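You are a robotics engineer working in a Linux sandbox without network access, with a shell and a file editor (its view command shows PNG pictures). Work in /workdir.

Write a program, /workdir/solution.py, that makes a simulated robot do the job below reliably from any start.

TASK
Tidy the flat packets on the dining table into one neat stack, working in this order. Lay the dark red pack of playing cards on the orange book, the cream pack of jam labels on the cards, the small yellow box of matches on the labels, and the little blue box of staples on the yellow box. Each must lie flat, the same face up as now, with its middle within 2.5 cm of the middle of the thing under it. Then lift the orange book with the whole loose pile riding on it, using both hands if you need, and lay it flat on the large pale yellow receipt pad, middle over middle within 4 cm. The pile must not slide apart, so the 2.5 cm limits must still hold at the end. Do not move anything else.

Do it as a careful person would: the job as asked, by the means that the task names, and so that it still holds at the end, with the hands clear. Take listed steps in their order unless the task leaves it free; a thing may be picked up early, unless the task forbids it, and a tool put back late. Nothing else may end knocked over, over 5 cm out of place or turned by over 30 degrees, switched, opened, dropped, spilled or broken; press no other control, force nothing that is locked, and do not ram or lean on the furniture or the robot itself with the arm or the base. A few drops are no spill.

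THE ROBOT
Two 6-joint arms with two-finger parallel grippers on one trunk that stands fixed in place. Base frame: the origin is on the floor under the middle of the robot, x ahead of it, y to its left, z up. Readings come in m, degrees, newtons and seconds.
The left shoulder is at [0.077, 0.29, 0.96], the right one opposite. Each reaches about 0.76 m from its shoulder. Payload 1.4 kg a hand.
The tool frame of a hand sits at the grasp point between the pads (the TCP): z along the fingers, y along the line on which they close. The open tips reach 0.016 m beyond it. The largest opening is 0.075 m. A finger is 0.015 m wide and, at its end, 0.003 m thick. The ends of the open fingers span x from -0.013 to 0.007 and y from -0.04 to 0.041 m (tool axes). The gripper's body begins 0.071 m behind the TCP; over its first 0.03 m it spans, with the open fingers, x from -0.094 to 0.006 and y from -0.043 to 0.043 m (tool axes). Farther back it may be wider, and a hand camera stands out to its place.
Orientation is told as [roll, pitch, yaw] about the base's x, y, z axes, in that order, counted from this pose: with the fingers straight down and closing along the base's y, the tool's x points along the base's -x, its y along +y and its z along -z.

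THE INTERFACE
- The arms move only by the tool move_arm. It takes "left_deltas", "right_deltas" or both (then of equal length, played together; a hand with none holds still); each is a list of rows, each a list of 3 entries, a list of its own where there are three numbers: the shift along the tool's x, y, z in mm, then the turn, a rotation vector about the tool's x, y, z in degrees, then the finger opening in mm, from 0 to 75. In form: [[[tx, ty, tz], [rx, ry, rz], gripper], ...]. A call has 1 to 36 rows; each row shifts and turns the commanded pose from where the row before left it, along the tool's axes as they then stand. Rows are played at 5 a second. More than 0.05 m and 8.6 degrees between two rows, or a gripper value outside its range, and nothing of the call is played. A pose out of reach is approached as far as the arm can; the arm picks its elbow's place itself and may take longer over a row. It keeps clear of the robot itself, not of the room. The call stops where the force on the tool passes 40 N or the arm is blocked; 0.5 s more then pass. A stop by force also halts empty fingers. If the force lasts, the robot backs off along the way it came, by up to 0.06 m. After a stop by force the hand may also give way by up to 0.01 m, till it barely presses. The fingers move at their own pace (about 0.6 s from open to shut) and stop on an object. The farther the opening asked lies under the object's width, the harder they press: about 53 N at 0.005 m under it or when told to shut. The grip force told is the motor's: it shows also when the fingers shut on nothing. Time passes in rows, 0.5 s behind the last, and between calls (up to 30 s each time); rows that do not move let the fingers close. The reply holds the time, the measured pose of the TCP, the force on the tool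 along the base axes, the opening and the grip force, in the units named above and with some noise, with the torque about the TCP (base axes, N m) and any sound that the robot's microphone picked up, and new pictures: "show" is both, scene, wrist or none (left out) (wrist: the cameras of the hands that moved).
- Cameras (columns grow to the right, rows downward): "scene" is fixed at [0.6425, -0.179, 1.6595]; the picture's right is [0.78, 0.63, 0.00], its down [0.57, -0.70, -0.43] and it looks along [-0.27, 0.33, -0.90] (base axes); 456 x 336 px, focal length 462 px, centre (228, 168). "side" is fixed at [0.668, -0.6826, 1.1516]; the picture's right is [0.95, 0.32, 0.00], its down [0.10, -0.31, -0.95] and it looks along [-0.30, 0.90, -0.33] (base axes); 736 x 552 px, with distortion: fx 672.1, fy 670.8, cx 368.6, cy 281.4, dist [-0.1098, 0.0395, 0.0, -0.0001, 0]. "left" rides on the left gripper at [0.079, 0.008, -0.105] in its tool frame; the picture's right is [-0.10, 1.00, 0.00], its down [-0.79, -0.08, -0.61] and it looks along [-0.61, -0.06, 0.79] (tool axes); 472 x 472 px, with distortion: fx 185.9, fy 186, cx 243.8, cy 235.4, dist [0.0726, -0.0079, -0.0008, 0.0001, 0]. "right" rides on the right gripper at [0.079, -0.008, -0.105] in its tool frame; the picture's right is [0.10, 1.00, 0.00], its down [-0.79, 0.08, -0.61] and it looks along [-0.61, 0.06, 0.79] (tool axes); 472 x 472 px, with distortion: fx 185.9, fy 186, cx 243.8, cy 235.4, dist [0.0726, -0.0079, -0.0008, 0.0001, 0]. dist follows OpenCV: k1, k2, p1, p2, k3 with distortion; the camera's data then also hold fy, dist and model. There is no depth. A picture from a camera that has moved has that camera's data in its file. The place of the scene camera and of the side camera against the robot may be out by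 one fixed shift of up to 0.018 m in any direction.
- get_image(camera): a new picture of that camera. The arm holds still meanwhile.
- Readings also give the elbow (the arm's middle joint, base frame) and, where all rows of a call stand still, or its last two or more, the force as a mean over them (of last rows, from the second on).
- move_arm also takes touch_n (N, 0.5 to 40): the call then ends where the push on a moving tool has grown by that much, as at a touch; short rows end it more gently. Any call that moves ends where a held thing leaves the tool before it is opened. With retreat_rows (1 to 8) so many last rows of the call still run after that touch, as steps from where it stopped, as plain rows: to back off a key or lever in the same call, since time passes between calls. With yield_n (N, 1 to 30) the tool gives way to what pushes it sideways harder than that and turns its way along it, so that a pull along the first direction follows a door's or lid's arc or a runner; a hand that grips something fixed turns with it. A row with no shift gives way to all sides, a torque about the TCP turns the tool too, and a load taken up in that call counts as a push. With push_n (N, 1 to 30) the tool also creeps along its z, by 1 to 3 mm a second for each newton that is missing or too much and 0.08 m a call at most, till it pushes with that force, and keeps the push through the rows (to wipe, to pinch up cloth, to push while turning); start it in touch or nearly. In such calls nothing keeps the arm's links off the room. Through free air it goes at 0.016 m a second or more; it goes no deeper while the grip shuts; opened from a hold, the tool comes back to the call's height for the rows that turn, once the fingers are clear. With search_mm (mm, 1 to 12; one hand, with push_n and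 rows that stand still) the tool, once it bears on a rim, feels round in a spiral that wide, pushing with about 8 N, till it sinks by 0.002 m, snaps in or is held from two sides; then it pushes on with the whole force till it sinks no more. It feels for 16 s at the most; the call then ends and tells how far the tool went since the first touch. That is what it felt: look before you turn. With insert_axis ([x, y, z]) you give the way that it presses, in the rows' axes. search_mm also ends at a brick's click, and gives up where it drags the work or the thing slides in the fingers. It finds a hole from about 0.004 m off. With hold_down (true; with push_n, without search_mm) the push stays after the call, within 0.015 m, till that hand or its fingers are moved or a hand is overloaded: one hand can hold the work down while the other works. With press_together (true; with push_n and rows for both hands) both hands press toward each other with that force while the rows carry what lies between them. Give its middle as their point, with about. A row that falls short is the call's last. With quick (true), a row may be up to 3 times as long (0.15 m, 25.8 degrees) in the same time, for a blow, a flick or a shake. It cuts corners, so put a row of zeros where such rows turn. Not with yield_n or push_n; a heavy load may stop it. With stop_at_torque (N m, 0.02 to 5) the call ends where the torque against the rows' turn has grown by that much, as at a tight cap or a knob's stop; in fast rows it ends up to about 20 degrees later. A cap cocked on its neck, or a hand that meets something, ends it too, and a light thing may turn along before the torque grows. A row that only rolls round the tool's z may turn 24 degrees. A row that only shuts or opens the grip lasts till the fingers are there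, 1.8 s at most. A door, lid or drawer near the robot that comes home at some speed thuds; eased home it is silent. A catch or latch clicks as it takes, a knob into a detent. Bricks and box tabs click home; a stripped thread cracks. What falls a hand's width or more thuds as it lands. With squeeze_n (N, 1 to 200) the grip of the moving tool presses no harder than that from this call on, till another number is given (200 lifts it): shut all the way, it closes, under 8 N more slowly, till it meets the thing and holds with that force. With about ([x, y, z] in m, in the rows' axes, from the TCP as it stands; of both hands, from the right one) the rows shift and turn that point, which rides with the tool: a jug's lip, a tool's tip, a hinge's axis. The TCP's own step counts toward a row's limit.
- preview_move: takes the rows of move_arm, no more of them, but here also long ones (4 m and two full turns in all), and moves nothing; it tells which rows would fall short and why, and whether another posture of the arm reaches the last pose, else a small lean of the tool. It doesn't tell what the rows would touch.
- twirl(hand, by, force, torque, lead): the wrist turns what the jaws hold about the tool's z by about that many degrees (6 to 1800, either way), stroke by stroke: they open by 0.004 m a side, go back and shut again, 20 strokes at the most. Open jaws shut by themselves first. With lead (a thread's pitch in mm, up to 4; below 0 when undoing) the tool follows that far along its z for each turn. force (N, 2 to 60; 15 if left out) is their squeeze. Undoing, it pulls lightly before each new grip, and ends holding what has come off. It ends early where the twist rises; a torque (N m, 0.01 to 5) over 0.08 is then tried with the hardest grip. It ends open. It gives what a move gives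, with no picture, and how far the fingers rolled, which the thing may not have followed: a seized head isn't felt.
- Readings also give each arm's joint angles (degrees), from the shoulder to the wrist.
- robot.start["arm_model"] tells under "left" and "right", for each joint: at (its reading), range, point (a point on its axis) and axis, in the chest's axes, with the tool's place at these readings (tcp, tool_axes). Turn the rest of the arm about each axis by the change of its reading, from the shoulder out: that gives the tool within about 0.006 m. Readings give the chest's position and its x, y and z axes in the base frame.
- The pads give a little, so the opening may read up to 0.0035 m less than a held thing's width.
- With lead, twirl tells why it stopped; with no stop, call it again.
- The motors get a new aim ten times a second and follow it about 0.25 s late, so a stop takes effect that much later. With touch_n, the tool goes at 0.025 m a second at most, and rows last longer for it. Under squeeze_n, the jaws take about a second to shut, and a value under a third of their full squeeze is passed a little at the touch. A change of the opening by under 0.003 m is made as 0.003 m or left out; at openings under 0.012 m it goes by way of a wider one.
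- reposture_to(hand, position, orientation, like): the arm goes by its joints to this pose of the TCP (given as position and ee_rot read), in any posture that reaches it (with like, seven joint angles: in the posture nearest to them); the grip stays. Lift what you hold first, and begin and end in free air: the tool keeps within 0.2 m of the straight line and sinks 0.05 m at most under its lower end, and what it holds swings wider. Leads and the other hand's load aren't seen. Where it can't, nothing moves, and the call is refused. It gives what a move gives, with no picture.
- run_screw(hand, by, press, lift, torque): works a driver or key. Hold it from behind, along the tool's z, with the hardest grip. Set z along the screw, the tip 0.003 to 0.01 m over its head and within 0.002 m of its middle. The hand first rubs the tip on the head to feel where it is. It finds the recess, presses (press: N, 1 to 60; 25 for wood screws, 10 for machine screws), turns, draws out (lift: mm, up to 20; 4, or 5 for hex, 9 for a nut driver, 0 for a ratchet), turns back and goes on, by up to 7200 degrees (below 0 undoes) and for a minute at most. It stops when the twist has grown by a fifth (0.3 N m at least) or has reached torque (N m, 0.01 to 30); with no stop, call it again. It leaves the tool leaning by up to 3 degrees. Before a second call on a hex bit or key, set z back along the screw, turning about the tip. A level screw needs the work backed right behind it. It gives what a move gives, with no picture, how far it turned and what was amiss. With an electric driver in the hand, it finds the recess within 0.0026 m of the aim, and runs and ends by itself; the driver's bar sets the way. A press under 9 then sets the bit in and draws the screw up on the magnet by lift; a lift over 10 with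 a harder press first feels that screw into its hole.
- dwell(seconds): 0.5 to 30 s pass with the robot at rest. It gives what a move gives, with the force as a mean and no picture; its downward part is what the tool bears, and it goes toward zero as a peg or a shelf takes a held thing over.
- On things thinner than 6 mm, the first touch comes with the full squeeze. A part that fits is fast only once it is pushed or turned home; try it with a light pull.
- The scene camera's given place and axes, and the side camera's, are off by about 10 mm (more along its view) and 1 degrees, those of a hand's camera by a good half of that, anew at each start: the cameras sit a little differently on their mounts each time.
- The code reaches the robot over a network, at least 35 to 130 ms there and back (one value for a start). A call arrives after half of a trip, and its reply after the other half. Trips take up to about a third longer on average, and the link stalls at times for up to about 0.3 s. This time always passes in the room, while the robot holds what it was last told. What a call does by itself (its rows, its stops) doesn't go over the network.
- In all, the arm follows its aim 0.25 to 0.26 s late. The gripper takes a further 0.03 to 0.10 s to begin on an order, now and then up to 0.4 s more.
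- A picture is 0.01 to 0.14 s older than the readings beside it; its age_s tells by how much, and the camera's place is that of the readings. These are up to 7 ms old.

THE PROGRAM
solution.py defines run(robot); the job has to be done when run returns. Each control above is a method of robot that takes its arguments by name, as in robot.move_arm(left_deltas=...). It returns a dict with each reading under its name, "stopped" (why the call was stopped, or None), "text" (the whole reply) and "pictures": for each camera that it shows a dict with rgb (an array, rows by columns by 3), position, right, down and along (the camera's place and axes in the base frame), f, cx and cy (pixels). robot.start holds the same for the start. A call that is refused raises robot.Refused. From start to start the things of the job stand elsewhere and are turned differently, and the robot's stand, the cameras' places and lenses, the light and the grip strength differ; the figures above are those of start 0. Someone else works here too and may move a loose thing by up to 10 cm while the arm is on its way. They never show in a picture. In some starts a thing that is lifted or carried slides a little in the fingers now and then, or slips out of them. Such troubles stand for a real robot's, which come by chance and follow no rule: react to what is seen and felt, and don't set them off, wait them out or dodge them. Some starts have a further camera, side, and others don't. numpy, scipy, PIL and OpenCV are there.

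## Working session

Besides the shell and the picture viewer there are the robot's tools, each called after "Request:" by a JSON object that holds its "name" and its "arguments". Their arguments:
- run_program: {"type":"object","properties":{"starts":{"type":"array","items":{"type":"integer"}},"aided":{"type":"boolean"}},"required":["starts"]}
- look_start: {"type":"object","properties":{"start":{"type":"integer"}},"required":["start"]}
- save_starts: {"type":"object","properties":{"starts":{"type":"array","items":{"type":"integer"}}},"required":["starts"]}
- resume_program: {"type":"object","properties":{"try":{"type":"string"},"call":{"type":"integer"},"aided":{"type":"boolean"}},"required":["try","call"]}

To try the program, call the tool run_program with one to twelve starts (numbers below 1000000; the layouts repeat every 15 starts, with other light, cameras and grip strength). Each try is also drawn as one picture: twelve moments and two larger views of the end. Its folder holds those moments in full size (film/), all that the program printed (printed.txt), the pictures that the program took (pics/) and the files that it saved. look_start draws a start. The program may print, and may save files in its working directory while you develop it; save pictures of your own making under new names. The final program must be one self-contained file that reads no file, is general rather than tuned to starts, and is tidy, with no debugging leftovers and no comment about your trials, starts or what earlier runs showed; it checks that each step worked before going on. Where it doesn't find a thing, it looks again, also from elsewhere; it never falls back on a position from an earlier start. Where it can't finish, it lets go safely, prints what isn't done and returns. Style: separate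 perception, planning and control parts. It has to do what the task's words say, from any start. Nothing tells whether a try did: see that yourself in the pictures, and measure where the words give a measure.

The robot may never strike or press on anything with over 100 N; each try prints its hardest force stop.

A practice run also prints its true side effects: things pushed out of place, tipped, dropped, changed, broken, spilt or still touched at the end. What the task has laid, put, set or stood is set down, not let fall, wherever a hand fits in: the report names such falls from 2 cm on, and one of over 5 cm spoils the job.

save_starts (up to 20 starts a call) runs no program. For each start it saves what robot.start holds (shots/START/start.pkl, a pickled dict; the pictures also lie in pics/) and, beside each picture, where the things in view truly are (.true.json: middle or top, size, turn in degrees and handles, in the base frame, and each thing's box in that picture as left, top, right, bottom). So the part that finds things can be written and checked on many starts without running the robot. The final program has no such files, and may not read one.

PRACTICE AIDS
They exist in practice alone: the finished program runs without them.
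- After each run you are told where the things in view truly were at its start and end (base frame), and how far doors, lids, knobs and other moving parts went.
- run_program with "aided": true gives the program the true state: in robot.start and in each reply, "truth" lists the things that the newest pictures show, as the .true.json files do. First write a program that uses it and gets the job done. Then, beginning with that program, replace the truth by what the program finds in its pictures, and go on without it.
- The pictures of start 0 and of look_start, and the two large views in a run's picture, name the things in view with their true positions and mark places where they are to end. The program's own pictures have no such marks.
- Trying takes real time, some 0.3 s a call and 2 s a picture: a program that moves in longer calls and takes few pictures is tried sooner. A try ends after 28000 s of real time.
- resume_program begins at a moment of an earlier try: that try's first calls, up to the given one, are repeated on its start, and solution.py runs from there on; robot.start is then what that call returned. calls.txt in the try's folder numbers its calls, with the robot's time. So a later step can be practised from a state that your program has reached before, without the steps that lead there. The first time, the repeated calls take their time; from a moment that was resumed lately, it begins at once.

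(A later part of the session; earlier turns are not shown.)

```bash
cd /workdir/dev && ls && wc -l src/*.py && cat build.sh && cat wrap.py && cat src/a_base.py
```

```text
_all.py
bite.py
bk1.py
build.sh
c8.py
ca1.py
ca2.py
cr.py
crops.py
data.py
e1.py
e2.py
ends.py
ev1.py
ev2.py
ev3.py
ex_carry.py
explib.py
fingfit.py
fj.py
fs.py
g2.py
held.py
jo.pkl
jo.py
jo2.pkl
jo2.py
joints.py
k1.py
k2.py
k3.py
k4.py
k5.py
k6.py
kin.py
lib.py
lines.py
m.png
m2.png
m_left.png
m_scene.png
mont.py
o1.txt
o2.txt
old
pl1.py
pv.py
reach.py
reach2.py
res_left.pkl
res_scene.pkl
show.py
src
stiff.py
t1.py
t2.py
t3.py
tw.py
wrap.py
x3.py
x4.py
  132 src/a_base.py
  383 src/b_perception.py
  162 src/b_scene.py
  143 src/c_arm.py
  239 src/d_plan.py
  248 src/e_hand.py
  451 src/f_job.py
 1758 total
#!/bin/bash
# build.sh [extra.py ...] : development build with the recorder
cd /workdir/dev
cat src/*.py "$@" wrap.py > ../solution.py
python3 -c "import ast;ast.parse(open('../solution.py').read())"


# ---- development recorder ----
import pickle as _pickle
import traceback as _traceback

_TRUE = {CARDS: "pack of playing cards", LABELS: "pack of jam labels", MATCHES: "box of matches", STAPLES: "box of staples",
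         BOOK: "confitures cookery book", PAD: "pad of rent receipts", LOWER_BOOK: "pains cookery book", CREAM_BOOK: "conserves cookery book"}
_SHORT = {CARDS: "cards", LABELS: "labels", MATCHES: "matches", STAPLES: "staples", BOOK: "book", PAD: "pad", LOWER_BOOK: "lower", CREAM_BOOK: "cream", BINDER: "binder", LAPTOP: "laptop"}


def say(*a):
    print(f"[{len(REC.log) - 1}]", *[round(float(x), 4) if isinstance(x, float) else x for x in a], file=_LOG, flush=True)


def believe(scene):
    def err(t, p):
        c = _LAST.get(_TRUE.get(t))
        return "" if c is None else str((1000 * (p.p - c["centre"])).round()[:2].astype(int))
    say("scene", *[f"{_SHORT[t]} {p.p.round(3)} {math.degrees(p.yaw):.0f} {err(t, p)};" for t, p in scene.poses.items()])


def note(tag, hand, thing, s):
    t = {x["name"]: x for x in hand.reply.get("truth") or []}.get(_TRUE.get(thing))
    err = "" if t is None else f" err {(1000 * (s.pose.p - t['centre'])).round(1)} truetilt {t.get('tilt')}"
    _NOTES.append((tag, len(REC.log) - 1, hand.side, thing.name, s.pose.p, s.pose.R, hand.view.camera.p, hand.view.camera.R, s.quality))
    say(" ", tag, hand.side[0], _SHORT[thing], f"q {s.quality:.2f} seen {s.seen:.2f}", s.pose.p.round(3), f"yaw {math.degrees(s.pose.yaw):.0f} tilt {math.degrees(s.pose.tilt):.1f}" + err)


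class _Rec:
    def __init__(self, robot):
        self._r, self.start, self.Refused = robot, robot.start, robot.Refused
        self.log = [("start", {}, robot.start)]

    def __getattr__(self, name):
        def call(**k):
            if len(self.log) > _MOST_CALLS:
                raise RuntimeError("too many calls")
            out = getattr(self._r, name)(**k)
            if out.get("pictures"):
                _LAST.update({x["name"]: x for x in out.get("truth") or []})
            self.log.append((name, dict(k, notes=_NOTES[:]), out))
            _NOTES.clear()
            return out
        return call


_NOTES, _LAST, _MOST_CALLS = [], {}, 800
_run = run


def run(robot):
    global REC, _LOG
    np.set_printoptions(precision=3, suppress=True, linewidth=200)
    REC, _LOG = _Rec(robot), open("log.txt", "w")
    try:
        _run(REC)
    except Exception:
        say(_traceback.format_exc())
        print("crashed")
    finally:
        REC.log.append(("end", dict(notes=_NOTES[:]), {}))
        _pickle.dump(REC.log, open("rec.pkl", "wb"))
"""Stack four packets on the orange book, then lay the book with its pile on the receipt pad.

The file has four parts: geometry and the known things, perception, planning and control.
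Lengths are in metres and angles in radians unless a name says otherwise.
"""
import contextlib
import copy
import functools
import itertools
import math
from dataclasses import dataclass, replace

import cv2
import numpy as np
from scipy.spatial.transform import Rotation

# ======================================================================================
# Geometry and the known things
# ======================================================================================

UP = np.array([0.0, 0.0, 1.0])
FINGERS_DOWN = np.diag([-1.0, 1.0, -1.0])
TABLE_Z = 0.75
SIDES = ("left", "right")
rad = math.radians


def turn(vector):
    """Rotation matrix (or matrices) of a rotation vector."""
    return Rotation.from_rotvec(vector).as_matrix()


def turn_vector(matrix):
    return Rotation.from_matrix(matrix).as_rotvec()


def yawed(angle):
    return turn(np.multiply.outer(angle, UP))


def bearing(angle):
    return np.array([math.cos(angle), math.sin(angle), 0.0])


def wrap(angle, period=2 * math.pi):
    return (angle + period / 2) % period - period / 2


def flat_distance(a, b):
    return math.hypot(a[0] - b[0], a[1] - b[1])


def shrunk(vector, by):
    length = np.linalg.norm(vector)
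    return vector * max(0.0, length - by) / (length + 1e-12)


@dataclass(frozen=True, eq=False)
class Pose:
    p: np.ndarray
    R: np.ndarray

    def __mul__(self, other):
        return Pose(self.p + self.R @ other.p, self.R @ other.R)

    def inverse(self):
        return Pose(-self.R.T @ self.p, self.R.T)

    def apply(self, points):
        return self.p + np.asarray(points) @ self.R.T

    def shifted(self, by):
        return Pose(self.p + by, self.R)

    def toward(self, other, part):
        swing = turn_vector(other.R @ self.R.T)
        return Pose(self.p + part * (other.p - self.p), turn(part * swing) @ self.R)

    def angle_to(self, other):
        return float(np.linalg.norm(turn_vector(other.R @ self.R.T)))

    @property
    def yaw(self):
        return math.atan2(self.R[1, 0], self.R[0, 0])

    @property
    def tilt(self):
        return math.acos(min(1.0, self.R[2, 2]))


def lying(centre, yaw):
    return Pose(np.array(centre, float), yawed(yaw))


@dataclass(frozen=True)
class Thing:
    """A box of known size (length, width, thickness) and colour in neutral light."""
    name: str
    size: tuple
    colour: tuple
    plain_sides: bool = True

    @property
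    def half(self):
        return np.array(self.size) / 2

    @property
    def thickness(self):
        return self.size[2]


CARDS = Thing("pack of playing cards", (0.090, 0.060, 0.016), (170, 72, 74))
LABELS = Thing("pack of jam labels", (0.080, 0.060, 0.008), (222, 214, 188))
MATCHES = Thing("box of matches", (0.070, 0.050, 0.020), (228, 196, 76))
STAPLES = Thing("box of staples", (0.060, 0.035, 0.015), (86, 136, 150))
BOOK = Thing("orange book", (0.200, 0.150, 0.036), (220, 150, 50), plain_sides=False)
PAD = Thing("receipt pad", (0.190, 0.100, 0.012), (220, 203, 110))
BINDER = Thing("red display book", (0.320, 0.233, 0.033), (226, 44, 42), plain_sides=False)
LAPTOP = Thing("laptop", (0.350, 0.234, 0.030), (48, 47, 47), plain_sides=False)
LOWER_BOOK = Thing("book under the orange one", (0.200, 0.150, 0.040), (140, 100, 60), plain_sides=False)
CREAM_BOOK = Thing("book under the pad", (0.220, 0.150, 0.040), (222, 214, 188), plain_sides=False)
PACKETS = (CARDS, LABELS, MATCHES, STAPLES)
PILE = (BOOK, *PACKETS)
LARGE_THINGS = (BOOK, PAD, CREAM_BOOK, BINDER, LOWER_BOOK, LAPTOP)
THINGS = (*LARGE_THINGS, *PACKETS)
LIES_ON = {BOOK: LOWER_BOOK, PAD: CREAM_BOOK, CREAM_BOOK: BINDER}


class Setback(Exception):
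    """A step did not work out; the job may still go on from what is seen next."""
```

```bash
cd /workdir/dev && cat src/f_job.py
```

```text
PACKET_SQUEEZE, FULL_SQUEEZE = 15.0, 200.0
WELL_PLACED, STILL_PLACED, ON_THE_PAD = 0.015, 0.020, 0.039
MOST_SETBACKS, MOST_STEPS = 5, 60

# Where the hands look from, as (x, y, z, lean in degrees): a first round, and another if that one leaves doubt.
LOOKOUTS = ({"left": [(0.38, 0.30, 0.97, 5), (0.38, 0.10, 0.97, 5), (0.42, 0.12, 1.02, 35)],
             "right": [(0.38, -0.02, 0.97, 5), (0.40, -0.22, 0.97, 5), (0.40, -0.15, 1.02, 35)]},
            {"left": [(0.46, 0.38, 0.99, 15), (0.48, 0.20, 1.00, 15), (0.46, 0.04, 1.00, 20)],
             "right": [(0.48, -0.10, 1.00, 15), (0.46, -0.34, 0.99, 15), (0.34, -0.12, 0.97, 20)]})


def parking(side):
    sign = 1 if side == "left" else -1
    return Pose(np.array([0.27, sign * 0.47, 0.98]), leaning(sign * rad(20), rad(10)))


def if_possible():
    """Context for an action that the job can do without."""
    return contextlib.suppress(Setback)


class Job:
    """Does one step at a time, each chosen from what is believed about the scene."""

    def __init__(self, robot):
        self.hands = {side: Hand(robot, side) for side in SIDES}
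        self.scene = Scene()
        self.held = self.base = None
        self.ways_out, self.trusted, self.fallen = {}, {}, set()
        self.unsure = True

    @property
    def planner(self):
        return Planner(self.scene, {side: hand.chain for side, hand in self.hands.items()})

    # ---- moving about ----

    def travel(self, hand, goal):
        for _ in range(3):
            legs = self.planner.route(hand.side, hand.angles, goal, hand.opening, self.held)
            if not legs or all(map(hand.follow, legs)) and flat_distance(hand.pose.p, hand.chain.pose(legs[-1][-1]).p) < 0.02:
                return
        raise Setback(f"the {hand.side} hand does not get where it is sent")

    def park(self, hand):
        if flat_distance(hand.pose.p, parking(hand.side).p) > 0.03:
            self.travel(hand, parking(hand.side))

    def take_turn(self, side):
        """The hand that is to work next, with the other one out of its way."""
        self.park(self.hands[SIDES[1 - SIDES.index(side)]])
        return self.hands[side]

    def withdraw(self):
        """Bring hands that are among the things back into free air."""
        for hand, goals in list(self.ways_out.items()):
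            for goal in goals:
                hand.settle(goal, 0.006, 2)
            del self.ways_out[hand]

    # ---- looking ----

    def trust_calibrations(self):
        self.trusted = {hand: copy.deepcopy(hand.calibration) for hand in self.hands.values()}

    def restore_calibrations(self):
        """Forget what the hands have learnt under load or in a step that went wrong."""
        for hand, calibration in self.trusted.items():
            hand.calibration = copy.deepcopy(calibration)

    def survey(self):
        """Find all things, looking from further places if the first round leaves doubt."""
        scene, views, before = self.scene, [], dict(self.scene.poses)
        self.restore_calibrations()
        for lookouts in LOOKOUTS:
            for side in SIDES:
                hand = self.take_turn(side)
                hand.set_grip(FULL_OPENING)
                for *position, lean in lookouts[side]:
                    self.travel(hand, Pose(np.array(position), leaning(0.0, rad(lean))))
                    views.append(hand.look())
            scene.poses = dict(before)
            merits = scene.locate_all(views)
            say("merits", *[f"{_SHORT[t]} {m:.2f}" for t, m in merits.items()])
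            if min(merits[thing] for thing in (*PILE, PAD)) > SURE - 0.1:
                break
        believe(self.scene)
        if missing := [thing.name for thing in (*PILE, PAD) if thing not in scene.poses]:
            raise Setback("cannot find the " + ", the ".join(missing))
        if scene.table is None:
            corners = np.vstack([scene.corners(thing) for thing in scene.poses])[:, :2]
            scene.table = corners.min(0), corners.max(0)
        self.unsure = False

    def sight(self, hand, thing):
        """A thing in the hand's newest picture, near where it is believed to be."""
        known, sighting = self.scene.poses[thing], self.scene.track(hand.view, thing, 0.022)
        note("sight", hand, thing, sighting)
        if sighting.merit(known) < RECOGNISED or abs(wrap(sighting.pose.yaw - known.yaw)) > rad(10):
            self.scene.refuted.append((thing, known))
            raise Setback(f"the {thing.name} is not where it was")
        return sighting.pose

    def gauge(self, hand, thing):
        """Learn where the hand truly is from where its camera sees a thing."""
        known, seen = self.scene.poses[thing], self.sight(hand, thing)
        say("  gauge", 1000 * (known.p - seen.p))
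        hand.correct(known.p - seen.p)
        self.scene.poses[thing] = lying(known.p, seen.yaw)

    def measure(self, hand, thing):
        """Learn where a thing lies from where the hand's camera sees it."""
        seen = self.sight(hand, thing)
        self.scene.move(thing, lying([*seen.p[:2], self.scene.poses[thing].p[2]], seen.yaw))

    def glance(self, hand, things, share=0.6):
        """Measure those of the things that the hand's newest picture shows clearly."""
        scene = self.scene
        for thing in things:
            known = scene.poses.get(thing)
            if known and scene.finder(hand.view, thing, known.p[2]).share_seen(known) > share:
                sighting = scene.track(hand.view, thing, 0.015)
                note("glance", hand, thing, sighting)
                if sighting.quality > SURE:
                    scene.poses[thing] = lying([*sighting.pose.p[:2], known.p[2]], sighting.pose.yaw)

    def look_holding(self, hand):
        """Take a picture, and see how the packet sits between the fingers."""
        grasp = self.held
        view = hand.look([(hand.pose * grasp.tool.inverse()).apply(CORNER_SIGNS * grasp.thing.half)])
        if not hand.holds(grasp.width):
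            raise Setback(f"the {grasp.thing.name} has left the fingers")
        finder, expected = Finder(view, grasp.thing, view.bodies), hand.pose * grasp.tool.inverse()
        sighting = finder.refine(expected, 0.003, rad(2), 0.002, rad(2))
        if sighting.merit(expected) < SURE:
            wider = finder.refine(expected, 0.008, rad(2), 0.005, rad(8))
            sighting = max(sighting, wider, key=lambda s: s.merit(expected))
        note("held", hand, grasp.thing, sighting)
        say("  in hand", 1000 * (sighting.pose.p - expected.p), math.degrees(sighting.pose.angle_to(expected)), hand.opening)
        if sighting.merit(expected) > RECOGNISED:
            self.held = replace(grasp, tool=sighting.pose.inverse() * hand.pose)
        hand.place_view([(hand.pose * self.held.tool.inverse()).apply(CORNER_SIGNS * grasp.thing.half)])

    # ---- the packets ----

    def pick(self, thing, base):
        scene, grasp = self.scene, self.planner.choose_grasp(thing, base)
        hand = self.take_turn(grasp.side)
        say("pick", thing.name, grasp.side, "lean", np.degrees(np.arccos(-grasp.tool.R[2, 2])).round(), "width", grasp.width)
        goal, opening = self.planner.approach(grasp)
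        hand.set_grip(opening)
        self.travel(hand, goal.shifted(HOVER * UP))
        overlap = thing.thickness - tip_height(thing)
        for height in (overlap + 0.014, overlap + 0.008):
            hand.look()
            self.gauge(hand, thing)
            self.glance(hand, [t for t in PACKETS if t is not thing and t not in scene.riders(BOOK)])
            goal, opening = self.planner.approach(grasp)
            if abs(opening - hand.grip) > 0.001:
                hand.set_grip(opening)
            if flat_distance(hand.pose.p, goal.p) > 0.008:
                hand.settle(Pose(np.array([*goal.p[:2], hand.pose.p[2]]), goal.R), 0.005, 1)
            self.ways_out[hand] = [goal.shifted(HOVER * UP)]
            hand.settle(goal.shifted(height * UP))
        on_packet = any(thing in scene.riders(t) for t in PACKETS)
        late = 0.0 if tip_height(thing) > 0.002 else -0.002 if on_packet else 0.003
        hand.feel(goal, -UP, overlap - 0.004, late)
        hand.set_grip(0.0, PACKET_SQUEEZE)
        if not hand.holds(grasp.width):
            hand.set_grip(opening)
            scene.refuted.append((thing, scene.poses[thing]))
            raise Setback(f"the fingers did not close on the {thing.name}")
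        tool = scene.poses[thing].inverse() * hand.pose
        self.held = replace(grasp, tool=Pose(tool.p - grasp.tool.R[:, 1] * (tool.p @ grasp.tool.R[:, 1]), grasp.tool.R))
        scene.forget(thing)
        self.fallen.discard(thing)
        self.withdraw()

    def release(self, hand, place):
        """Open the fingers from the packet that has been lowered to its place, and leave it."""
        grasp, self.held = self.held, None
        centre = (hand.pose * grasp.tool.inverse()).p
        self.scene.poses[grasp.thing] = lying([*centre[:2], place.p[2]], place.yaw)
        self.ways_out[hand] = [hand.pose.shifted(0.065 * UP)]
        hand.set_grip(grasp.width + 2 * PLAYS[1])
        self.withdraw()

    def lay(self, base):
        """Lay the held packet on its base if that can be reached, else on a free part of the table."""
        scene, hand, thing = self.scene, self.hands[self.held.side], self.held.thing
        place, base = self.planner.choose_place(self.held, base, hand.pose.p)
        say("lay", thing.name, "on", base and base.name, place.p, math.degrees(place.yaw))
        hover = (place * self.held.tool).shifted((0.055 if base else HOVER) * UP)
        self.travel(hand, hover)
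        self.look_holding(hand)
        if base:
            self.gauge(hand, base)
        self.ways_out[hand] = [hover]
        hand.settle((place * self.held.tool).shifted(0.015 * UP))
        self.look_holding(hand)
        tips = self.held.tool.apply(TIP_CORNER)[2] + thing.half[2]
        scene.blocked.append(place.p)
        hand.feel(place * self.held.tool, -UP, 0.008, min(0.003, tips - 0.001))
        scene.blocked.pop()
        self.release(hand, place)
        hand.look()
        if base:
            with if_possible():
                self.gauge(hand, BOOK)
        self.measure(hand, thing)

    def lay_anywhere(self):
        """Lower the held packet to whatever is straight under it."""
        hand, thing = self.hands[self.held.side], self.held.thing
        pose = hand.pose * self.held.tool.inverse()
        place = lying([*pose.p[:2], self.scene.ground(thing, pose.p) + thing.half[2]], pose.yaw)
        with if_possible():
            hand.feel(hand.pose.shifted(place.p - pose.p), -UP, 0.01, 0.003)
        self.release(hand, place)

    def notice_loss(self):
        """Take note if the held packet has left the fingers."""
        if self.held and not self.hands[self.held.side].holds(self.held.width):
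            self.scene.last_seen[self.held.thing] = self.hands[self.held.side].pose.p
            self.fallen.add(self.held.thing)
            self.held, self.unsure = None, True

    def next_packet(self):
        """The packet to move next and its base, which is None if it only has to get out of the way."""
        scene = self.scene
        for base, thing in zip(PILE, PACKETS):
            if thing in self.fallen or not scene.lies_on(thing, base, STILL_PLACED if scene.riders(thing) else WELL_PLACED):
                place = scene.poses[base]
                in_the_way = scene.riders(thing) + [t for t in scene.riders(base) if t is not thing
                                                    and flat_distance(scene.poses[t].p, place.p) < 0.11]
                return (max(in_the_way, key=scene.top), None) if in_the_way else (thing, base)
        return None

    # ---- the book ----

    def overlook(self):
        """Look down on the book and the pad together."""
        hand = self.take_turn("left")
        hand.set_grip(FULL_OPENING)
        self.travel(hand, Pose(np.array([0.45, self.scene.poses[PAD].p[1] - 0.09, 1.03]), leaning(0.0, rad(35))))
        hand.look()
        return hand

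    def look_at_book(self, hand, expected):
        """Take a picture from beside the book, with the pile left out of the room's edges."""
        self.scene.move(BOOK, expected)
        hand.look([self.scene.corners(thing) for thing in PILE])

    def see_book(self, hand, expected):
        """The pose of the book, which may be tilted, in the hand's newest picture; else the expected one."""
        finder = Finder(hand.view, BOOK, hand.view.bodies)
        sighting = max((finder.refine(expected, doubt, 5 * doubt, doubt, 6 * doubt) for doubt in (0.003, 0.008)),
                       key=lambda s: s.quality)
        note("watch", hand, BOOK, sighting)
        say("  watch", 1000 * (sighting.pose.p - expected.p), np.degrees(turn_vector(sighting.pose.R)), "believed", np.degrees(turn_vector(expected.R)))
        self.scene.move(BOOK, sighting.pose if sighting.quality > PLAUSIBLE else expected)
        return self.scene.poses[BOOK]

    def watch_book(self, carrier, hand):
        """See from a hand's camera how the lifted book lies in the hands."""
        self.look_at_book(hand, carrier.pose)
        carrier.saw(self.see_book(hand, carrier.pose))

    def close_on_book(self, hand):
        hand.set_grip(0.0, FULL_SQUEEZE)
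        if not hand.holds(BOOK.thickness, 0.003):
            hand.set_grip(BOOK.thickness + 0.016)
            raise Setback(f"the {hand.side} hand did not close on the book")

    def take_book(self, grasp):
        """Put the right hand's fingers round the overhang until the lower one meets the book underneath, and close."""
        scene, hand = self.scene, self.hands["right"]
        hand.set_grip(BOOK.thickness + 0.016)
        for height, move in ((0.05, self.travel), (0.002, Hand.settle)):
            goal = (scene.poses[BOOK] * grasp.tool).shifted(0.001 * UP)
            way = goal.R[:, 2]
            goal = Pose(goal.p, turn(rad(2) * goal.R[:, 0]) @ goal.R)
            move(hand, goal.shifted(height * UP - 0.045 * way))
            self.ways_out[hand] = [goal.shifted(0.002 * UP - 0.045 * way), goal.shifted(0.07 * UP - 0.045 * way)]
            hand.look()
            self.gauge(hand, BOOK)
        hand.settle(goal.shifted(-0.036 * way))
        hand.feel(goal, way, 0.010, 0.003)
        self.close_on_book(hand)
        return hand, Pose(scene.poses[BOOK].inverse().apply(hand.pose.p) * [1, 1, 0], grasp.tool.R)

    def lift_book(self, carrier, plan):
        """Raise the book level with the right hand, then close the left hand on its other edge."""
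        hand = self.hands["left"]
        carrier.bring(carrier.aim.shifted(0.015 * UP), tries=2)
        for goal in (carrier.pose.toward(plan.lifted, 0.5), plan.lifted):
            self.watch_book(carrier, hand)
            carrier.bring(Pose(goal.p, plan.lifted.R), tries=3)
        for away in (0.040, 0.0):
            self.watch_book(carrier, hand)
            hand.settle(carrier.pose * plan.left.tool.shifted([0.0, away, 0.0]), 0.003, 3, 0.025)
        self.close_on_book(hand)
        carrier.join(hand, carrier.pose.inverse() * hand.pose)

    def carry_book(self, carrier, plan):
        """Bring the book over the pad with both hands and lower it, with the lower fingers beside the pad."""
        left, right = (self.hands[side] for side in SIDES)
        self.watch_book(carrier, right)
        carrier.bring(plan.above)
        self.watch_book(carrier, left)
        self.look_at_book(right, carrier.pose)
        right.place_view([self.scene.corners(BOOK)])
        with if_possible():
            self.gauge(right, PAD)
        right.view.bodies.pop()
        carrier.saw(self.see_book(right, carrier.pose))
        place, _ = self.planner.book_place([hold.tool for hold in carrier.holds], plan.above.yaw)
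        say("book place", place.p - self.scene.poses[PAD].p, _, [h.tool.apply(TIP_CORNER) for h in carrier.holds])
        for retreat in (0.0, 0.007):
            place = place.shifted([-retreat, 0.0, 0.0])
            carrier.bring(place.shifted(0.020 * UP), 0.003, 2)
            if carrier.lower(place):
                break

    def let_go_of_book(self, carrier):
        """Draw the fingers out from the resting book, one hand after the other, until the picture shows them clear."""
        carrier.slacken()
        book = carrier.pose
        for hold in carrier.holds:
            hand = hold.hand
            hand.set_grip(BOOK.thickness + 0.012)
            way = hand.pose.R[:, 2] * [1, 1, 0]
            for _ in range(3):
                bite = BOOK.half[1] - abs(book.inverse().apply(hand.pose.apply(TIP_CORNER))[1])
                say("  bite", hand.side, bite, hand.pose.p[2] - book.p[2])
                if bite < -0.015:
                    break
                clear = hand.pose.shifted(-way * (bite + 0.03) / abs(way @ book.R[:, 1]) - 0.002 * UP)
                hand.settle(clear, 0.006, 3, 0.010)
                self.look_at_book(hand, book)
                book = self.see_book(hand, book)
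            self.ways_out[hand] = [hand.pose.shifted(0.06 * UP - 0.005 * way)]

    def move_book(self):
        scene, left = self.scene, self.overlook()
        self.gauge(left, BOOK)
        self.measure(left, PAD)
        self.glance(left, [CREAM_BOOK, *PACKETS])
        believe(scene)
        if self.next_packet():
            return
        self.trust_calibrations()
        start, plan = scene.poses[BOOK], self.planner.book_plan()
        waiting = plan.lifted * plan.left.tool.shifted([0.0, 0.055, 0.0])
        left.set_grip(BOOK.thickness + 0.022)
        self.travel(left, waiting)
        left.look()
        with if_possible():
            self.gauge(left, BOOK)
        self.ways_out[left] = [waiting, waiting.shifted(0.03 * UP)]
        carrier, first_hold = Carrier(start), self.take_book(plan.right)
        try:
            carrier.join(*first_hold)
            self.lift_book(carrier, plan)
            self.carry_book(carrier, plan)
        except Setback:
            if len(carrier.holds) == 1:
                with if_possible():
                    left.settle(waiting, 0.006, 2)
                    carrier.bring(start.shifted(0.015 * UP))
                    carrier.lower(start)
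            raise
        finally:
            self.let_go_of_book(carrier)
        self.withdraw()
        self.check_book()

    def check_book(self):
        """See how the book and its pile have come to lie."""
        scene = self.scene
        self.restore_calibrations()
        book = scene.poses[BOOK]
        scene.move(BOOK, lying([*book.p[:2], scene.top(PAD) + BOOK.half[2]], book.yaw))
        hand = self.overlook()
        self.measure(hand, BOOK)
        self.glance(hand, [PAD], share=0.15)
        self.glance(hand, PACKETS[:-1])
        self.measure(hand, PACKETS[-1])
        believe(scene)

    # ---- the order of work ----

    def step(self):
        """Do the next thing that is needed. Returns whether there was one."""
        self.notice_loss()
        self.withdraw()
        if self.held:
            self.lay(None if self.unsure else self.base)
        elif self.unsure:
            self.survey()
        elif move := self.next_packet():
            self.base = move[1]
            self.pick(*move)
        elif not self.scene.lies_on(BOOK, PAD, ON_THE_PAD):
            self.move_book()
        else:
            return False
        return True

    def wind_up(self):
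        """Leave the hands empty and clear of everything."""
        with if_possible():
            self.withdraw()
        for lay in (lambda: self.lay(None), self.lay_anywhere):
            self.notice_loss()
            if self.held:
                with if_possible():
                    lay()
        for hand in self.hands.values():
            with if_possible():
                self.park(hand)

    def report(self):
        goals = [(thing, base, STILL_PLACED) for base, thing in zip(PILE, PACKETS)] + [(BOOK, PAD, ON_THE_PAD)]
        undone = [f"the {thing.name} does not lie on the middle of the {base.name}"
                  for thing, base, within in goals if not self.scene.lies_on(thing, base, within)]
        if self.unsure:
            undone.append("the last state could not be confirmed")
        print("Not done: " + "; ".join(undone) + "." if undone else "Done: the book lies on the pad with its pile.")

    def carry_out(self):
        setbacks = 0
        for _ in range(MOST_STEPS):
            try:
                if not self.step():
                    break
                self.trust_calibrations()
            except Setback as setback:
                print(f"Setback: {setback}.")
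                say(f"Setback: {setback}.")
                setbacks, self.unsure = setbacks + 1, True
                if setbacks > MOST_SETBACKS:
                    break
        self.wind_up()
        self.report()


def run(robot):
    Job(robot).carry_out()
```

```bash
cd /workdir/dev && cat src/b_perception.py
```

```text
# ======================================================================================
# Perception
# ======================================================================================

SURE, RECOGNISED, PLAUSIBLE = 1.6, 1.22, 1.1  # qualities of a sighting
CORNER_SIGNS = np.array([[x, y, z] for x in (-1, 1) for y in (-1, 1) for z in (-1, 1)], float)

# Outline of one finger as its hand camera sees it: tool axes, y counted from the pad's face.
FINGER_OUTLINE = np.array([[-0.0370, 0.0, -0.0300], [-0.0072, 0.0, 0.0133], [0.0058, 0.0, 0.0145],
                           [0.0067, 0.0025, 0.0139], [0.0087, 0.0061, -0.0154], [0.0087, 0.0206, -0.0500]])
FINGER_ROOT = np.array([[0.009, 0.028, -0.070], [0.009, 0.0, -0.070], [-0.094, 0.0, -0.070]])
HAND_BODY = CORNER_SIGNS * [0.050, 0.055, 0.045] + [-0.044, 0.0, -0.115]


def to_lab(rgb):
    return cv2.cvtColor(np.asarray(rgb, np.float32) / 255, cv2.COLOR_RGB2LAB)


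def tint(lab):
    """Colour with most of the shading taken out."""
    return np.concatenate([lab[..., :1] * 0.15, lab[..., 1:] * 100 / (lab[..., :1] + 30)], -1)


@functools.lru_cache(maxsize=32)
def likeness_table(colour):
    """For 64 levels a channel: how much a colour looks like `colour` in shade or in strong light."""
    levels = np.arange(64) * 4 + 1.5
    cube = tint(to_lab(np.stack(np.meshgrid(levels, levels, levels, indexing="ij"), -1).reshape(-1, 1, 3)))[:, 0]
    best = np.zeros(len(cube), np.float32)
    for gain in np.geomspace(0.35, 1.8, 24):
        shade = tint(to_lab(np.minimum(np.multiply(colour, gain), 255).reshape(1, 1, 3)))[0, 0]
        gap = np.square(cube - shade).sum(1) / 11.0 ** 2 + (math.log(gain) / 0.9) ** 4
        best = np.maximum(best, 1 / (1 + gap ** 1.5))
    return best.reshape(64, 64, 64)


class View:
    """One picture, freed of its distortion, with the pose of its camera (x right, y down, z along)."""

    def __init__(self, picture):
        rgb = np.ascontiguousarray(picture["rgb"], np.uint8)
        self.shape = rgb.shape[:2]
        self.f, self.centre = float(picture["f"]), np.array([picture["cx"], picture["cy"]], float)
        self.usable = np.ones(self.shape, np.uint8)
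        if picture.get("dist") is not None:
            lens, pinhole = (np.array([[self.f, 0, picture["cx"]], [0, fy, picture["cy"]], [0, 0, 1]])
                             for fy in (picture.get("fy", self.f), self.f))
            maps = cv2.initUndistortRectifyMap(lens, np.array(picture["dist"], float), None, pinhole,
                                               self.shape[::-1], cv2.CV_32FC1)
            rgb = cv2.remap(rgb, *maps, cv2.INTER_CUBIC, borderMode=cv2.BORDER_REPLICATE)
            self.usable = cv2.remap(self.usable, *maps, cv2.INTER_NEAREST)
        self.usable = cv2.erode(self.usable, np.ones((7, 7)), borderValue=0)
        self.rgb, self.lab = rgb, to_lab(rgb)
        axes = Rotation.from_matrix(np.column_stack([picture[k] for k in ("right", "down", "along")]))
        self.camera = Pose(np.array(picture["position"], float), axes.as_matrix())

        smooth = cv2.GaussianBlur(self.lab, (0, 0), 0.8)
        self.gx, self.gy = (cv2.Sobel(smooth, -1, dx, 1 - dx) / 8 for dx in (1, 0))
        xx, yy, xy = (cv2.GaussianBlur((a * b).sum(2), (0, 0), 0.8)
                      for a, b in ((self.gx, self.gx), (self.gy, self.gy), (self.gx, self.gy)))
        energy = xx + yy
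        floor = max(1.0, 2.5 * float(np.percentile(energy, 20)))
        self.edges = np.dstack([xx - yy, 2 * xy]) / (energy + floor)[..., None]
        self.roughness = np.linalg.norm(self.edges, axis=2)
        self.noise = floor
        self.bodies = []

    def pixels(self, in_camera):
        return in_camera[..., :2] / np.maximum(in_camera[..., 2:], 1e-3) * self.f + self.centre

    def project(self, points):
        return self.pixels((points - self.camera.p) @ self.camera.R)

    def index(self, pixels):
        """Flat indices of pixels; those outside the picture land on its unusable border."""
        column = np.clip(pixels[..., 0] + 0.5, 0, self.shape[1] - 1).astype(np.intp)
        return np.clip(pixels[..., 1] + 0.5, 0, self.shape[0] - 1).astype(np.intp) * self.shape[1] + column

    def shadow_of(self, points, margin):
        """Mask of the convex body spanned by the points."""
        local = (points - self.camera.p) @ self.camera.R
        local[:, 2] = np.maximum(local[:, 2], 0.01)
        mask = np.zeros(self.shape, np.uint8)
        cv2.fillConvexPoly(mask, cv2.convexHull(np.rint(self.pixels(local)).astype(np.int32)), 1)
        return cv2.dilate(mask, np.ones((2 * margin + 1,) * 2))

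    def usable_without(self, bodies, margin=2):
        usable = self.usable.copy()
        for points in bodies:
            usable[self.shadow_of(points, margin) > 0] = 0
        return usable

    def likeness(self, colour):
        levels = cv2.medianBlur(self.rgb, 3) >> 2
        return likeness_table(tuple(colour))[levels[..., 0], levels[..., 1], levels[..., 2]]

    def spread_edges(self, blur):
        """Edge directions (as double angles), widened so that a coarse search still meets them."""
        return cv2.GaussianBlur(self.edges, (0, 0), blur) * max(1.0, math.hypot(blur, 1.6) / 2.0)

    def nearest_edges(self, pixels, normals, reach):
        """Offset along each normal to the strongest edge within reach, and how clear that edge is."""
        steps = np.arange(-reach, reach + 0.01, 0.25)
        x, y = np.moveaxis(pixels[:, None] + steps[:, None] * normals[:, None], -1, 0).astype(np.float32)
        gx, gy = (cv2.remap(g, x, y, cv2.INTER_LINEAR) for g in (self.gx, self.gy))
        nx, ny = normals[:, 0, None, None], normals[:, 1, None, None]
        across, along = np.square(gx * nx + gy * ny).sum(2), np.square(gx * ny - gy * nx).sum(2)
        peak = (across[:, 1:-1] >= across[:, :-2]) & (across[:, 1:-1] > across[:, 2:])
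        clear = peak * (across / (across + 3 * along + self.noise))[:, 1:-1]
        merit = clear * across[:, 1:-1] ** 0.2 * np.exp(-0.5 * (steps[1:-1] / reach * 1.5) ** 2)
        row, at = np.arange(len(pixels)), merit.argmax(1)
        left, middle, right = (across[row, at + k] for k in range(3))
        shift = np.clip(0.5 * (left - right) / np.minimum(left - 2 * middle + right, -1e-9), -0.5, 0.5)
        return steps[at + 1] + 0.25 * shift, clear[row, at]


def snap_to_edges(view, outline, sigma, usable, reaches=(3.0, 2.5, 2.0, 1.5, 1.5), start=None):
    """Robust fit of parameters with zero-mean priors `sigma`, so that an outline lies on the edges.

    outline(x) gives points and their directions in the camera's frame, and the points' weights.
    Returns the parameters and the share of the outline that found an edge.
    """
    x, support = np.zeros(len(sigma)) if start is None else start, 0.0
    for reach in reaches:
        points, directions, weights = outline(x)
        pixels = view.pixels(points)
        normals = np.cross(points, directions)[:, :2]
        normals /= np.linalg.norm(normals, axis=1, keepdims=True) + 1e-12
        weights = weights * usable.ravel()[view.index(pixels)]
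        offsets, clear = view.nearest_edges(pixels, normals, reach)
        slope = np.column_stack([((view.pixels(outline(x + 1e-5 * unit)[0]) - pixels) * normals).sum(1) / 1e-5
                                 for unit in np.eye(len(x))])
        step = np.zeros(len(x))
        for scale in (reach, reach / 2, reach / 3):
            miss = offsets - slope @ step
            trust = weights * clear ** 2 / (1 + (miss / scale) ** 2) ** 2
            step = np.linalg.solve(slope.T @ (slope * trust[:, None]) + np.diag(1 / sigma ** 2),
                                   slope.T @ (trust * offsets) - x / sigma ** 2)
        x = x + step
        support = float(weights @ (clear * (abs(offsets - slope @ step) < 1.0)) / (weights.sum() + 1e-9))
    return x, support


def squared_up(view, usable, doubt=rad(4)):
    """The camera's axes, corrected so that the room's straight edges run along the base's axes.

    Returns the axes and their remaining uncertainty.
    """
    finder = cv2.createLineSegmentDetector(cv2.LSD_REFINE_STD, 0.8, 0.6)
    channels = np.clip(view.lab * [2.55, 2, 2] + [0, 88, 88], 0, 255).astype(np.uint8)
    found = [finder.detect(channel)[0] for channel in cv2.split(channels)]
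    lines = np.vstack([np.zeros((0, 4))] + [f[:, 0] for f in found if f is not None])
    ends = lines.reshape(-1, 2, 2)
    length = np.linalg.norm(ends[:, 0] - ends[:, 1], axis=1)
    keep = length > 14
    for part in (0.1, 0.5, 0.9):
        keep &= usable.ravel()[view.index(ends[:, 0] * part + ends[:, 1] * (1 - part))] > 0
    if keep.sum() < 8:
        return view.camera.R, doubt
    length = length[keep]
    rays = np.dstack([(ends[keep] - view.centre) / view.f, np.ones((len(length), 2))]) @ view.camera.R.T
    rays /= np.linalg.norm(rays, axis=2, keepdims=True)
    planes, middles = np.cross(rays[:, 0], rays[:, 1]), rays.sum(1)
    planes /= np.linalg.norm(planes, axis=1, keepdims=True)
    middles /= np.linalg.norm(middles, axis=1, keepdims=True)

    steps = np.linspace(-2.25 * doubt, 2.25 * doubt, 13)
    trials = turn(np.stack(np.meshgrid(steps, steps, steps), -1).reshape(-1, 3))
    misses = abs(np.einsum("tij,nj->tni", trials, planes)).min(2)
    fix = trials[(np.exp(-0.5 * (misses / rad(1.2)) ** 2) @ length).argmax()]
    row = np.arange(len(length))
    for k in range(15):
        fixed = planes @ fix.T
        lever = np.sqrt(np.maximum(1 - (middles @ fix.T) ** 2, 0.02))
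        axis = abs(fixed / lever).argmin(1)
        miss = (fixed / lever)[row, axis]
        slope = np.cross(fixed, np.eye(3)[axis]) / lever[row, axis, None]
        sigma = rad(0.15) + 0.25 / length + rad(1.0) * 0.6 ** k
        trust = 1 / sigma ** 2 / (1 + (miss / sigma / 1.5) ** 2) ** 2
        normal = slope.T @ (slope * trust[:, None]) + np.eye(3) / doubt ** 2
        fix = turn(np.linalg.solve(normal, -slope.T @ (trust * miss) - turn_vector(fix) / doubt ** 2)) @ fix
    return fix @ view.camera.R, 1 / math.sqrt(np.linalg.eigvalsh(normal)[0])


def finger_points(outline, opening):
    return [(outline + [0, opening / 2, 0]) * [1, side, 1] for side in (1, -1)]


def gripper_bodies(tool, opening):
    """Convex pieces of the hand that its own camera sees."""
    tips = finger_points(FINGER_OUTLINE[:5], opening)
    roots = finger_points(np.vstack([FINGER_OUTLINE[[0, 4, 5]], FINGER_ROOT]), opening)
    return [tool.apply(points) for points in tips + roots + [HAND_BODY]]


def calibrate_mount(view, mount, opening):
    """The pose of a hand camera in its tool frame, from where the fingers show; and the fit's support."""
    points, directions = [], []
    for finger in finger_points(FINGER_OUTLINE, opening):
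        for a, b, count in zip(finger, finger[1:], (14, 4, 2, 7, 10)):
            points.append(a + np.outer((np.arange(count) + 0.5) / count, b - a))
            directions.append(np.tile(b - a, (count, 1)))
    points, directions = np.vstack(points), np.vstack(directions)

    def moved(x):
        return Pose(mount.p + x[:3], turn(x[3:]) @ mount.R)

    def outline(x):
        camera = moved(x)
        return (points - camera.p) @ camera.R, directions @ camera.R, np.ones(len(points))

    steps = np.arange(-0.0195, 0.02, 0.0015)
    shifts = np.stack(np.meshgrid(steps, steps, steps), -1).reshape(-1, 3)
    local = (points - mount.p - shifts[:, None]) @ mount.R
    wanted = double_angle(np.cross(*outline(np.zeros(6))[:2])[:, :2])
    met = view.spread_edges(1.0).reshape(-1, 2)[view.index(view.pixels(local))]
    start = np.r_[shifts[(met * wanted).sum((1, 2)).argmax()], 0, 0, 0]
    x, support = snap_to_edges(view, outline, np.repeat([0.006, rad(0.4)], 3), view.usable, start=start)
    return moved(x), support


def double_angle(normals):
    a, b = normals[..., 0], normals[..., 1]
    return np.stack([a * a - b * b, 2 * a * b], -1) / (a * a + b * b + 1e-18)[..., None]


class BoxModel:
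    """Sample points of a thing: along its edges, on its top beside the lettering, and around it."""

    def __init__(self, thing, count):
        self.thing, half = thing, thing.half
        spacing = 4 * (half[0] + half[1]) / count
        points, axes, faces = [], [], []
        for axis in range(3):
            u, v = (axis + 1) % 3, (axis + 2) % 3
            number = max(1, round(2 * half[axis] / spacing))
            for su, sv in ((1, 1), (1, -1), (-1, 1), (-1, -1)):
                signs = np.zeros(3)
                signs[[u, v]] = su, sv
                for part in (np.arange(number) + 0.5) / number * 2 - 1:
                    points.append((signs + 0.94 * part * np.eye(3)[axis]) * half)
                    axes.append(axis)
                    faces.append([su * np.eye(3)[u], sv * np.eye(3)[v]])
        self.points, self.directions, self.faces = np.array(points), np.eye(3)[axes], np.array(faces)
        self.on_top = self.faces[..., 2].max(1) > 0
        rim = np.array([[a, b] for a in np.linspace(-1, 1, 7) for b in np.linspace(-1, 1, 5)
                        if max(abs(a), abs(b)) == 1])
        inner = np.vstack([rim * (1 - 0.2 * half[1] / half[:2]), rim[::2] * [0.65, 0.55]])
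        self.top = np.c_[inner, np.ones(len(inner))] * half

    def edges(self, centres, axes):
        """For poses in the camera's frame: edge points, their directions and their weights."""
        points = centres[:, None] + self.points @ axes.swapaxes(1, 2)
        directions = self.directions @ axes.swapaxes(1, 2)
        eye = -np.einsum("hi,hij->hj", centres, axes)
        limits = abs(self.faces) @ self.thing.half
        first, second = (eye @ self.faces[:, k].T > limits[:, k] for k in (0, 1))
        border = first ^ second
        if self.thing.plain_sides:
            return points, directions, border + 0.35 * (first & second), border
        return points, directions, (first | second) * np.where(self.on_top, 1.0, 0.35), border


box_model = functools.lru_cache(maxsize=None)(BoxModel)


@dataclass
class Sighting:
    pose: Pose
    score: float
    support: float
    fill: float
    seen: float

    @property
    def quality(self):
        return self.support + self.score

    def merit(self, expected):
        """The quality, less a toll for lying away from where the thing was expected."""
        return self.quality - 15 * np.linalg.norm(self.pose.p - expected.p)


class Finder:
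    """Looks for one thing in one view, leaving out what the given bodies hide."""

    def __init__(self, view, thing, hidden=()):
        self.view, self.thing = view, thing
        self.usable = view.usable_without(hidden)
        self.likeness = view.likeness(thing.colour)
        self.random = np.random.default_rng(0)
        self.spread = functools.lru_cache(maxsize=None)(lambda blur: view.spread_edges(blur).reshape(-1, 2))

    def measure(self, centres, axes, blur):
        """Scores of many poses, with the colour match of their tops and the share in view."""
        view, model = self.view, box_model(self.thing, 36)
        usable, likeness = self.usable.ravel(), self.likeness.ravel()
        centres, axes = (centres - view.camera.p) @ view.camera.R, view.camera.R.T @ axes
        points, directions, weights, border = model.edges(centres, axes)
        pixels = view.pixels(points)
        at = view.index(pixels)
        planes = np.cross(points, directions)
        normals = planes[..., :2] / (np.linalg.norm(planes[..., :2], axis=2, keepdims=True) + 1e-12)
        shown = weights * usable[at]
        seen = shown.sum(1) / (weights.sum(1) + 1e-9)
        edge = ((self.spread(blur)[at] * double_angle(normals)).sum(2) * shown).sum(1) / (shown.sum(1) + 3)

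        outward = -np.sign(np.einsum("hni,hi->hn", planes, centres))[..., None] * normals
        around = view.index(pixels + outward * (2 + blur))
        counted = border * usable[around]
        ring = (likeness[around] * counted).sum(1) / (counted.sum(1) + 1e-9)

        top = view.index(view.pixels(centres[:, None] + model.top @ axes.swapaxes(1, 2)))
        counted = usable[top] * (np.einsum("hi,hi->h", centres, axes[..., 2]) < -1.5 * self.thing.half[2])[:, None]
        fill = (likeness[top] * counted).sum(1) / (counted.sum(1) + 1.0)
        rough = (view.roughness.ravel()[top] * counted).sum(1) / (counted.sum(1) + 1e-9)
        score = (edge + 0.7 * fill - 0.3 * ring - 0.3 * rough) * np.minimum(1, 0.4 + seen)
        return score, fill, seen

    def share_seen(self, pose):
        return float(self.measure(pose.p[None], pose.R[None], 1.0)[2][0])

    def metres_per_pixel(self, point):
        return max(0.05, float((point - self.view.camera.p) @ self.view.camera.R[:, 2])) / self.view.f

    def search(self, middle, extent, height_doubt, yaw=None, yaw_doubt=math.pi / 2, count=4):
        """Sightings of the thing lying flat within `extent` (x, y) of `middle`, the best first."""
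        step = max(self.thing.size[1] / 12, 1.5 * self.metres_per_pixel(middle))
        step = min(step, max(extent) / 2)
        blur = float(np.clip(round(0.6 * step / self.metres_per_pixel(middle)), 1, 5))
        offsets = [np.arange(-int(e / step), int(e / step) + 1) * step for e in extent]
        spots = middle + np.stack(np.meshgrid(*offsets, [0.0]), -1).reshape(-1, 3)
        probes = np.array([[a, b, 0] for a in (-0.6, 0, 0.6) for b in (-0.6, 0, 0.6)]) * self.thing.half[1]
        at = self.view.index(self.view.project(spots[:, None] + probes + self.thing.half * UP))
        shown = self.usable.ravel()[at]
        match = (self.likeness.ravel()[at] * shown).sum(1) / (shown.sum(1) + 0.5)
        spots = spots[np.argsort(-match)[:min(1200, int((match > 0.2).sum()))]]
        if not len(spots):
            return []
        turns = int(math.ceil(yaw_doubt / rad(7.5)))
        yaws = (yaw or 0.0) + np.arange(-turns, turns + (yaw_doubt < math.pi / 2)) * yaw_doubt / turns
        scores = np.array([self.measure(spots, np.tile(yawed(a), (len(spots), 1, 1)), blur)[0] for a in yaws])
        sightings = []
        for _ in range(count):
            k, i = np.unravel_index(scores.argmax(), scores.shape)
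            if scores[k, i] < 0.15:
                break
            near = np.linalg.norm(spots - spots[i], axis=1) < 0.3 * self.thing.size[1]
            scores[np.outer(abs(wrap(yaws - yaws[k], math.pi)) < rad(25), near)] = -1
            sightings.append(self.refine(lying(spots[i], yaws[k]), step, rad(5), height_doubt))
        return sorted(sightings, key=lambda s: -s.quality)

    def refine(self, pose, doubt, yaw_doubt, height_doubt, tilt_doubt=1e-4):
        """The best pose near a guess: a shrinking random search, then a fit to the edges."""
        ray = pose.p + self.thing.half * UP - self.view.camera.p
        lift = ray / ray[2] if abs(ray[2]) > 0.3 * np.linalg.norm(ray) else UP
        moves = np.array([[1, 0, 0], [0, 1, 0], lift])
        sigma = np.array([doubt, doubt, height_doubt, tilt_doubt, tilt_doubt, yaw_doubt])

        def posed(x):
            return pose.p + x[..., :3] @ moves, turn(x[..., 3:]) @ pose.R

        mean, spread = np.zeros(6), np.diag(sigma ** 2)
        coarse = np.clip(0.5 * max(doubt, 0.3 * height_doubt) / self.metres_per_pixel(pose.p), 1, 5)
        for blur in np.rint(np.geomspace(coarse, 0.7, 7)):
            trials = np.vstack([mean, self.random.multivariate_normal(mean, spread, 300, method="eigh")])
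            score = self.measure(*posed(trials), float(blur))[0] - 0.004 * np.square(trials / sigma).sum(1)
            elite = trials[np.argsort(-score)[:25]]
            mean, spread = elite[:10].mean(0), 1.3 * np.cov(elite.T) + np.diag((0.03 * sigma) ** 2)

        camera, model = self.view.camera, box_model(self.thing, 110)

        def outline(x):
            centre, axes = posed(x)
            parts = model.edges(((centre - camera.p) @ camera.R)[None], (camera.R.T @ axes)[None])
            return [part[0] for part in parts[:3]]

        x, support = snap_to_edges(self.view, outline, sigma * [3, 3, 1, 1, 1, 3], self.usable, start=mean)
        centre, axes = posed(x)
        score, fill, seen = (float(v[0]) for v in self.measure(centre[None], axes[None], 1.0))
        return Sighting(Pose(centre, axes), score, support, fill, seen)
```

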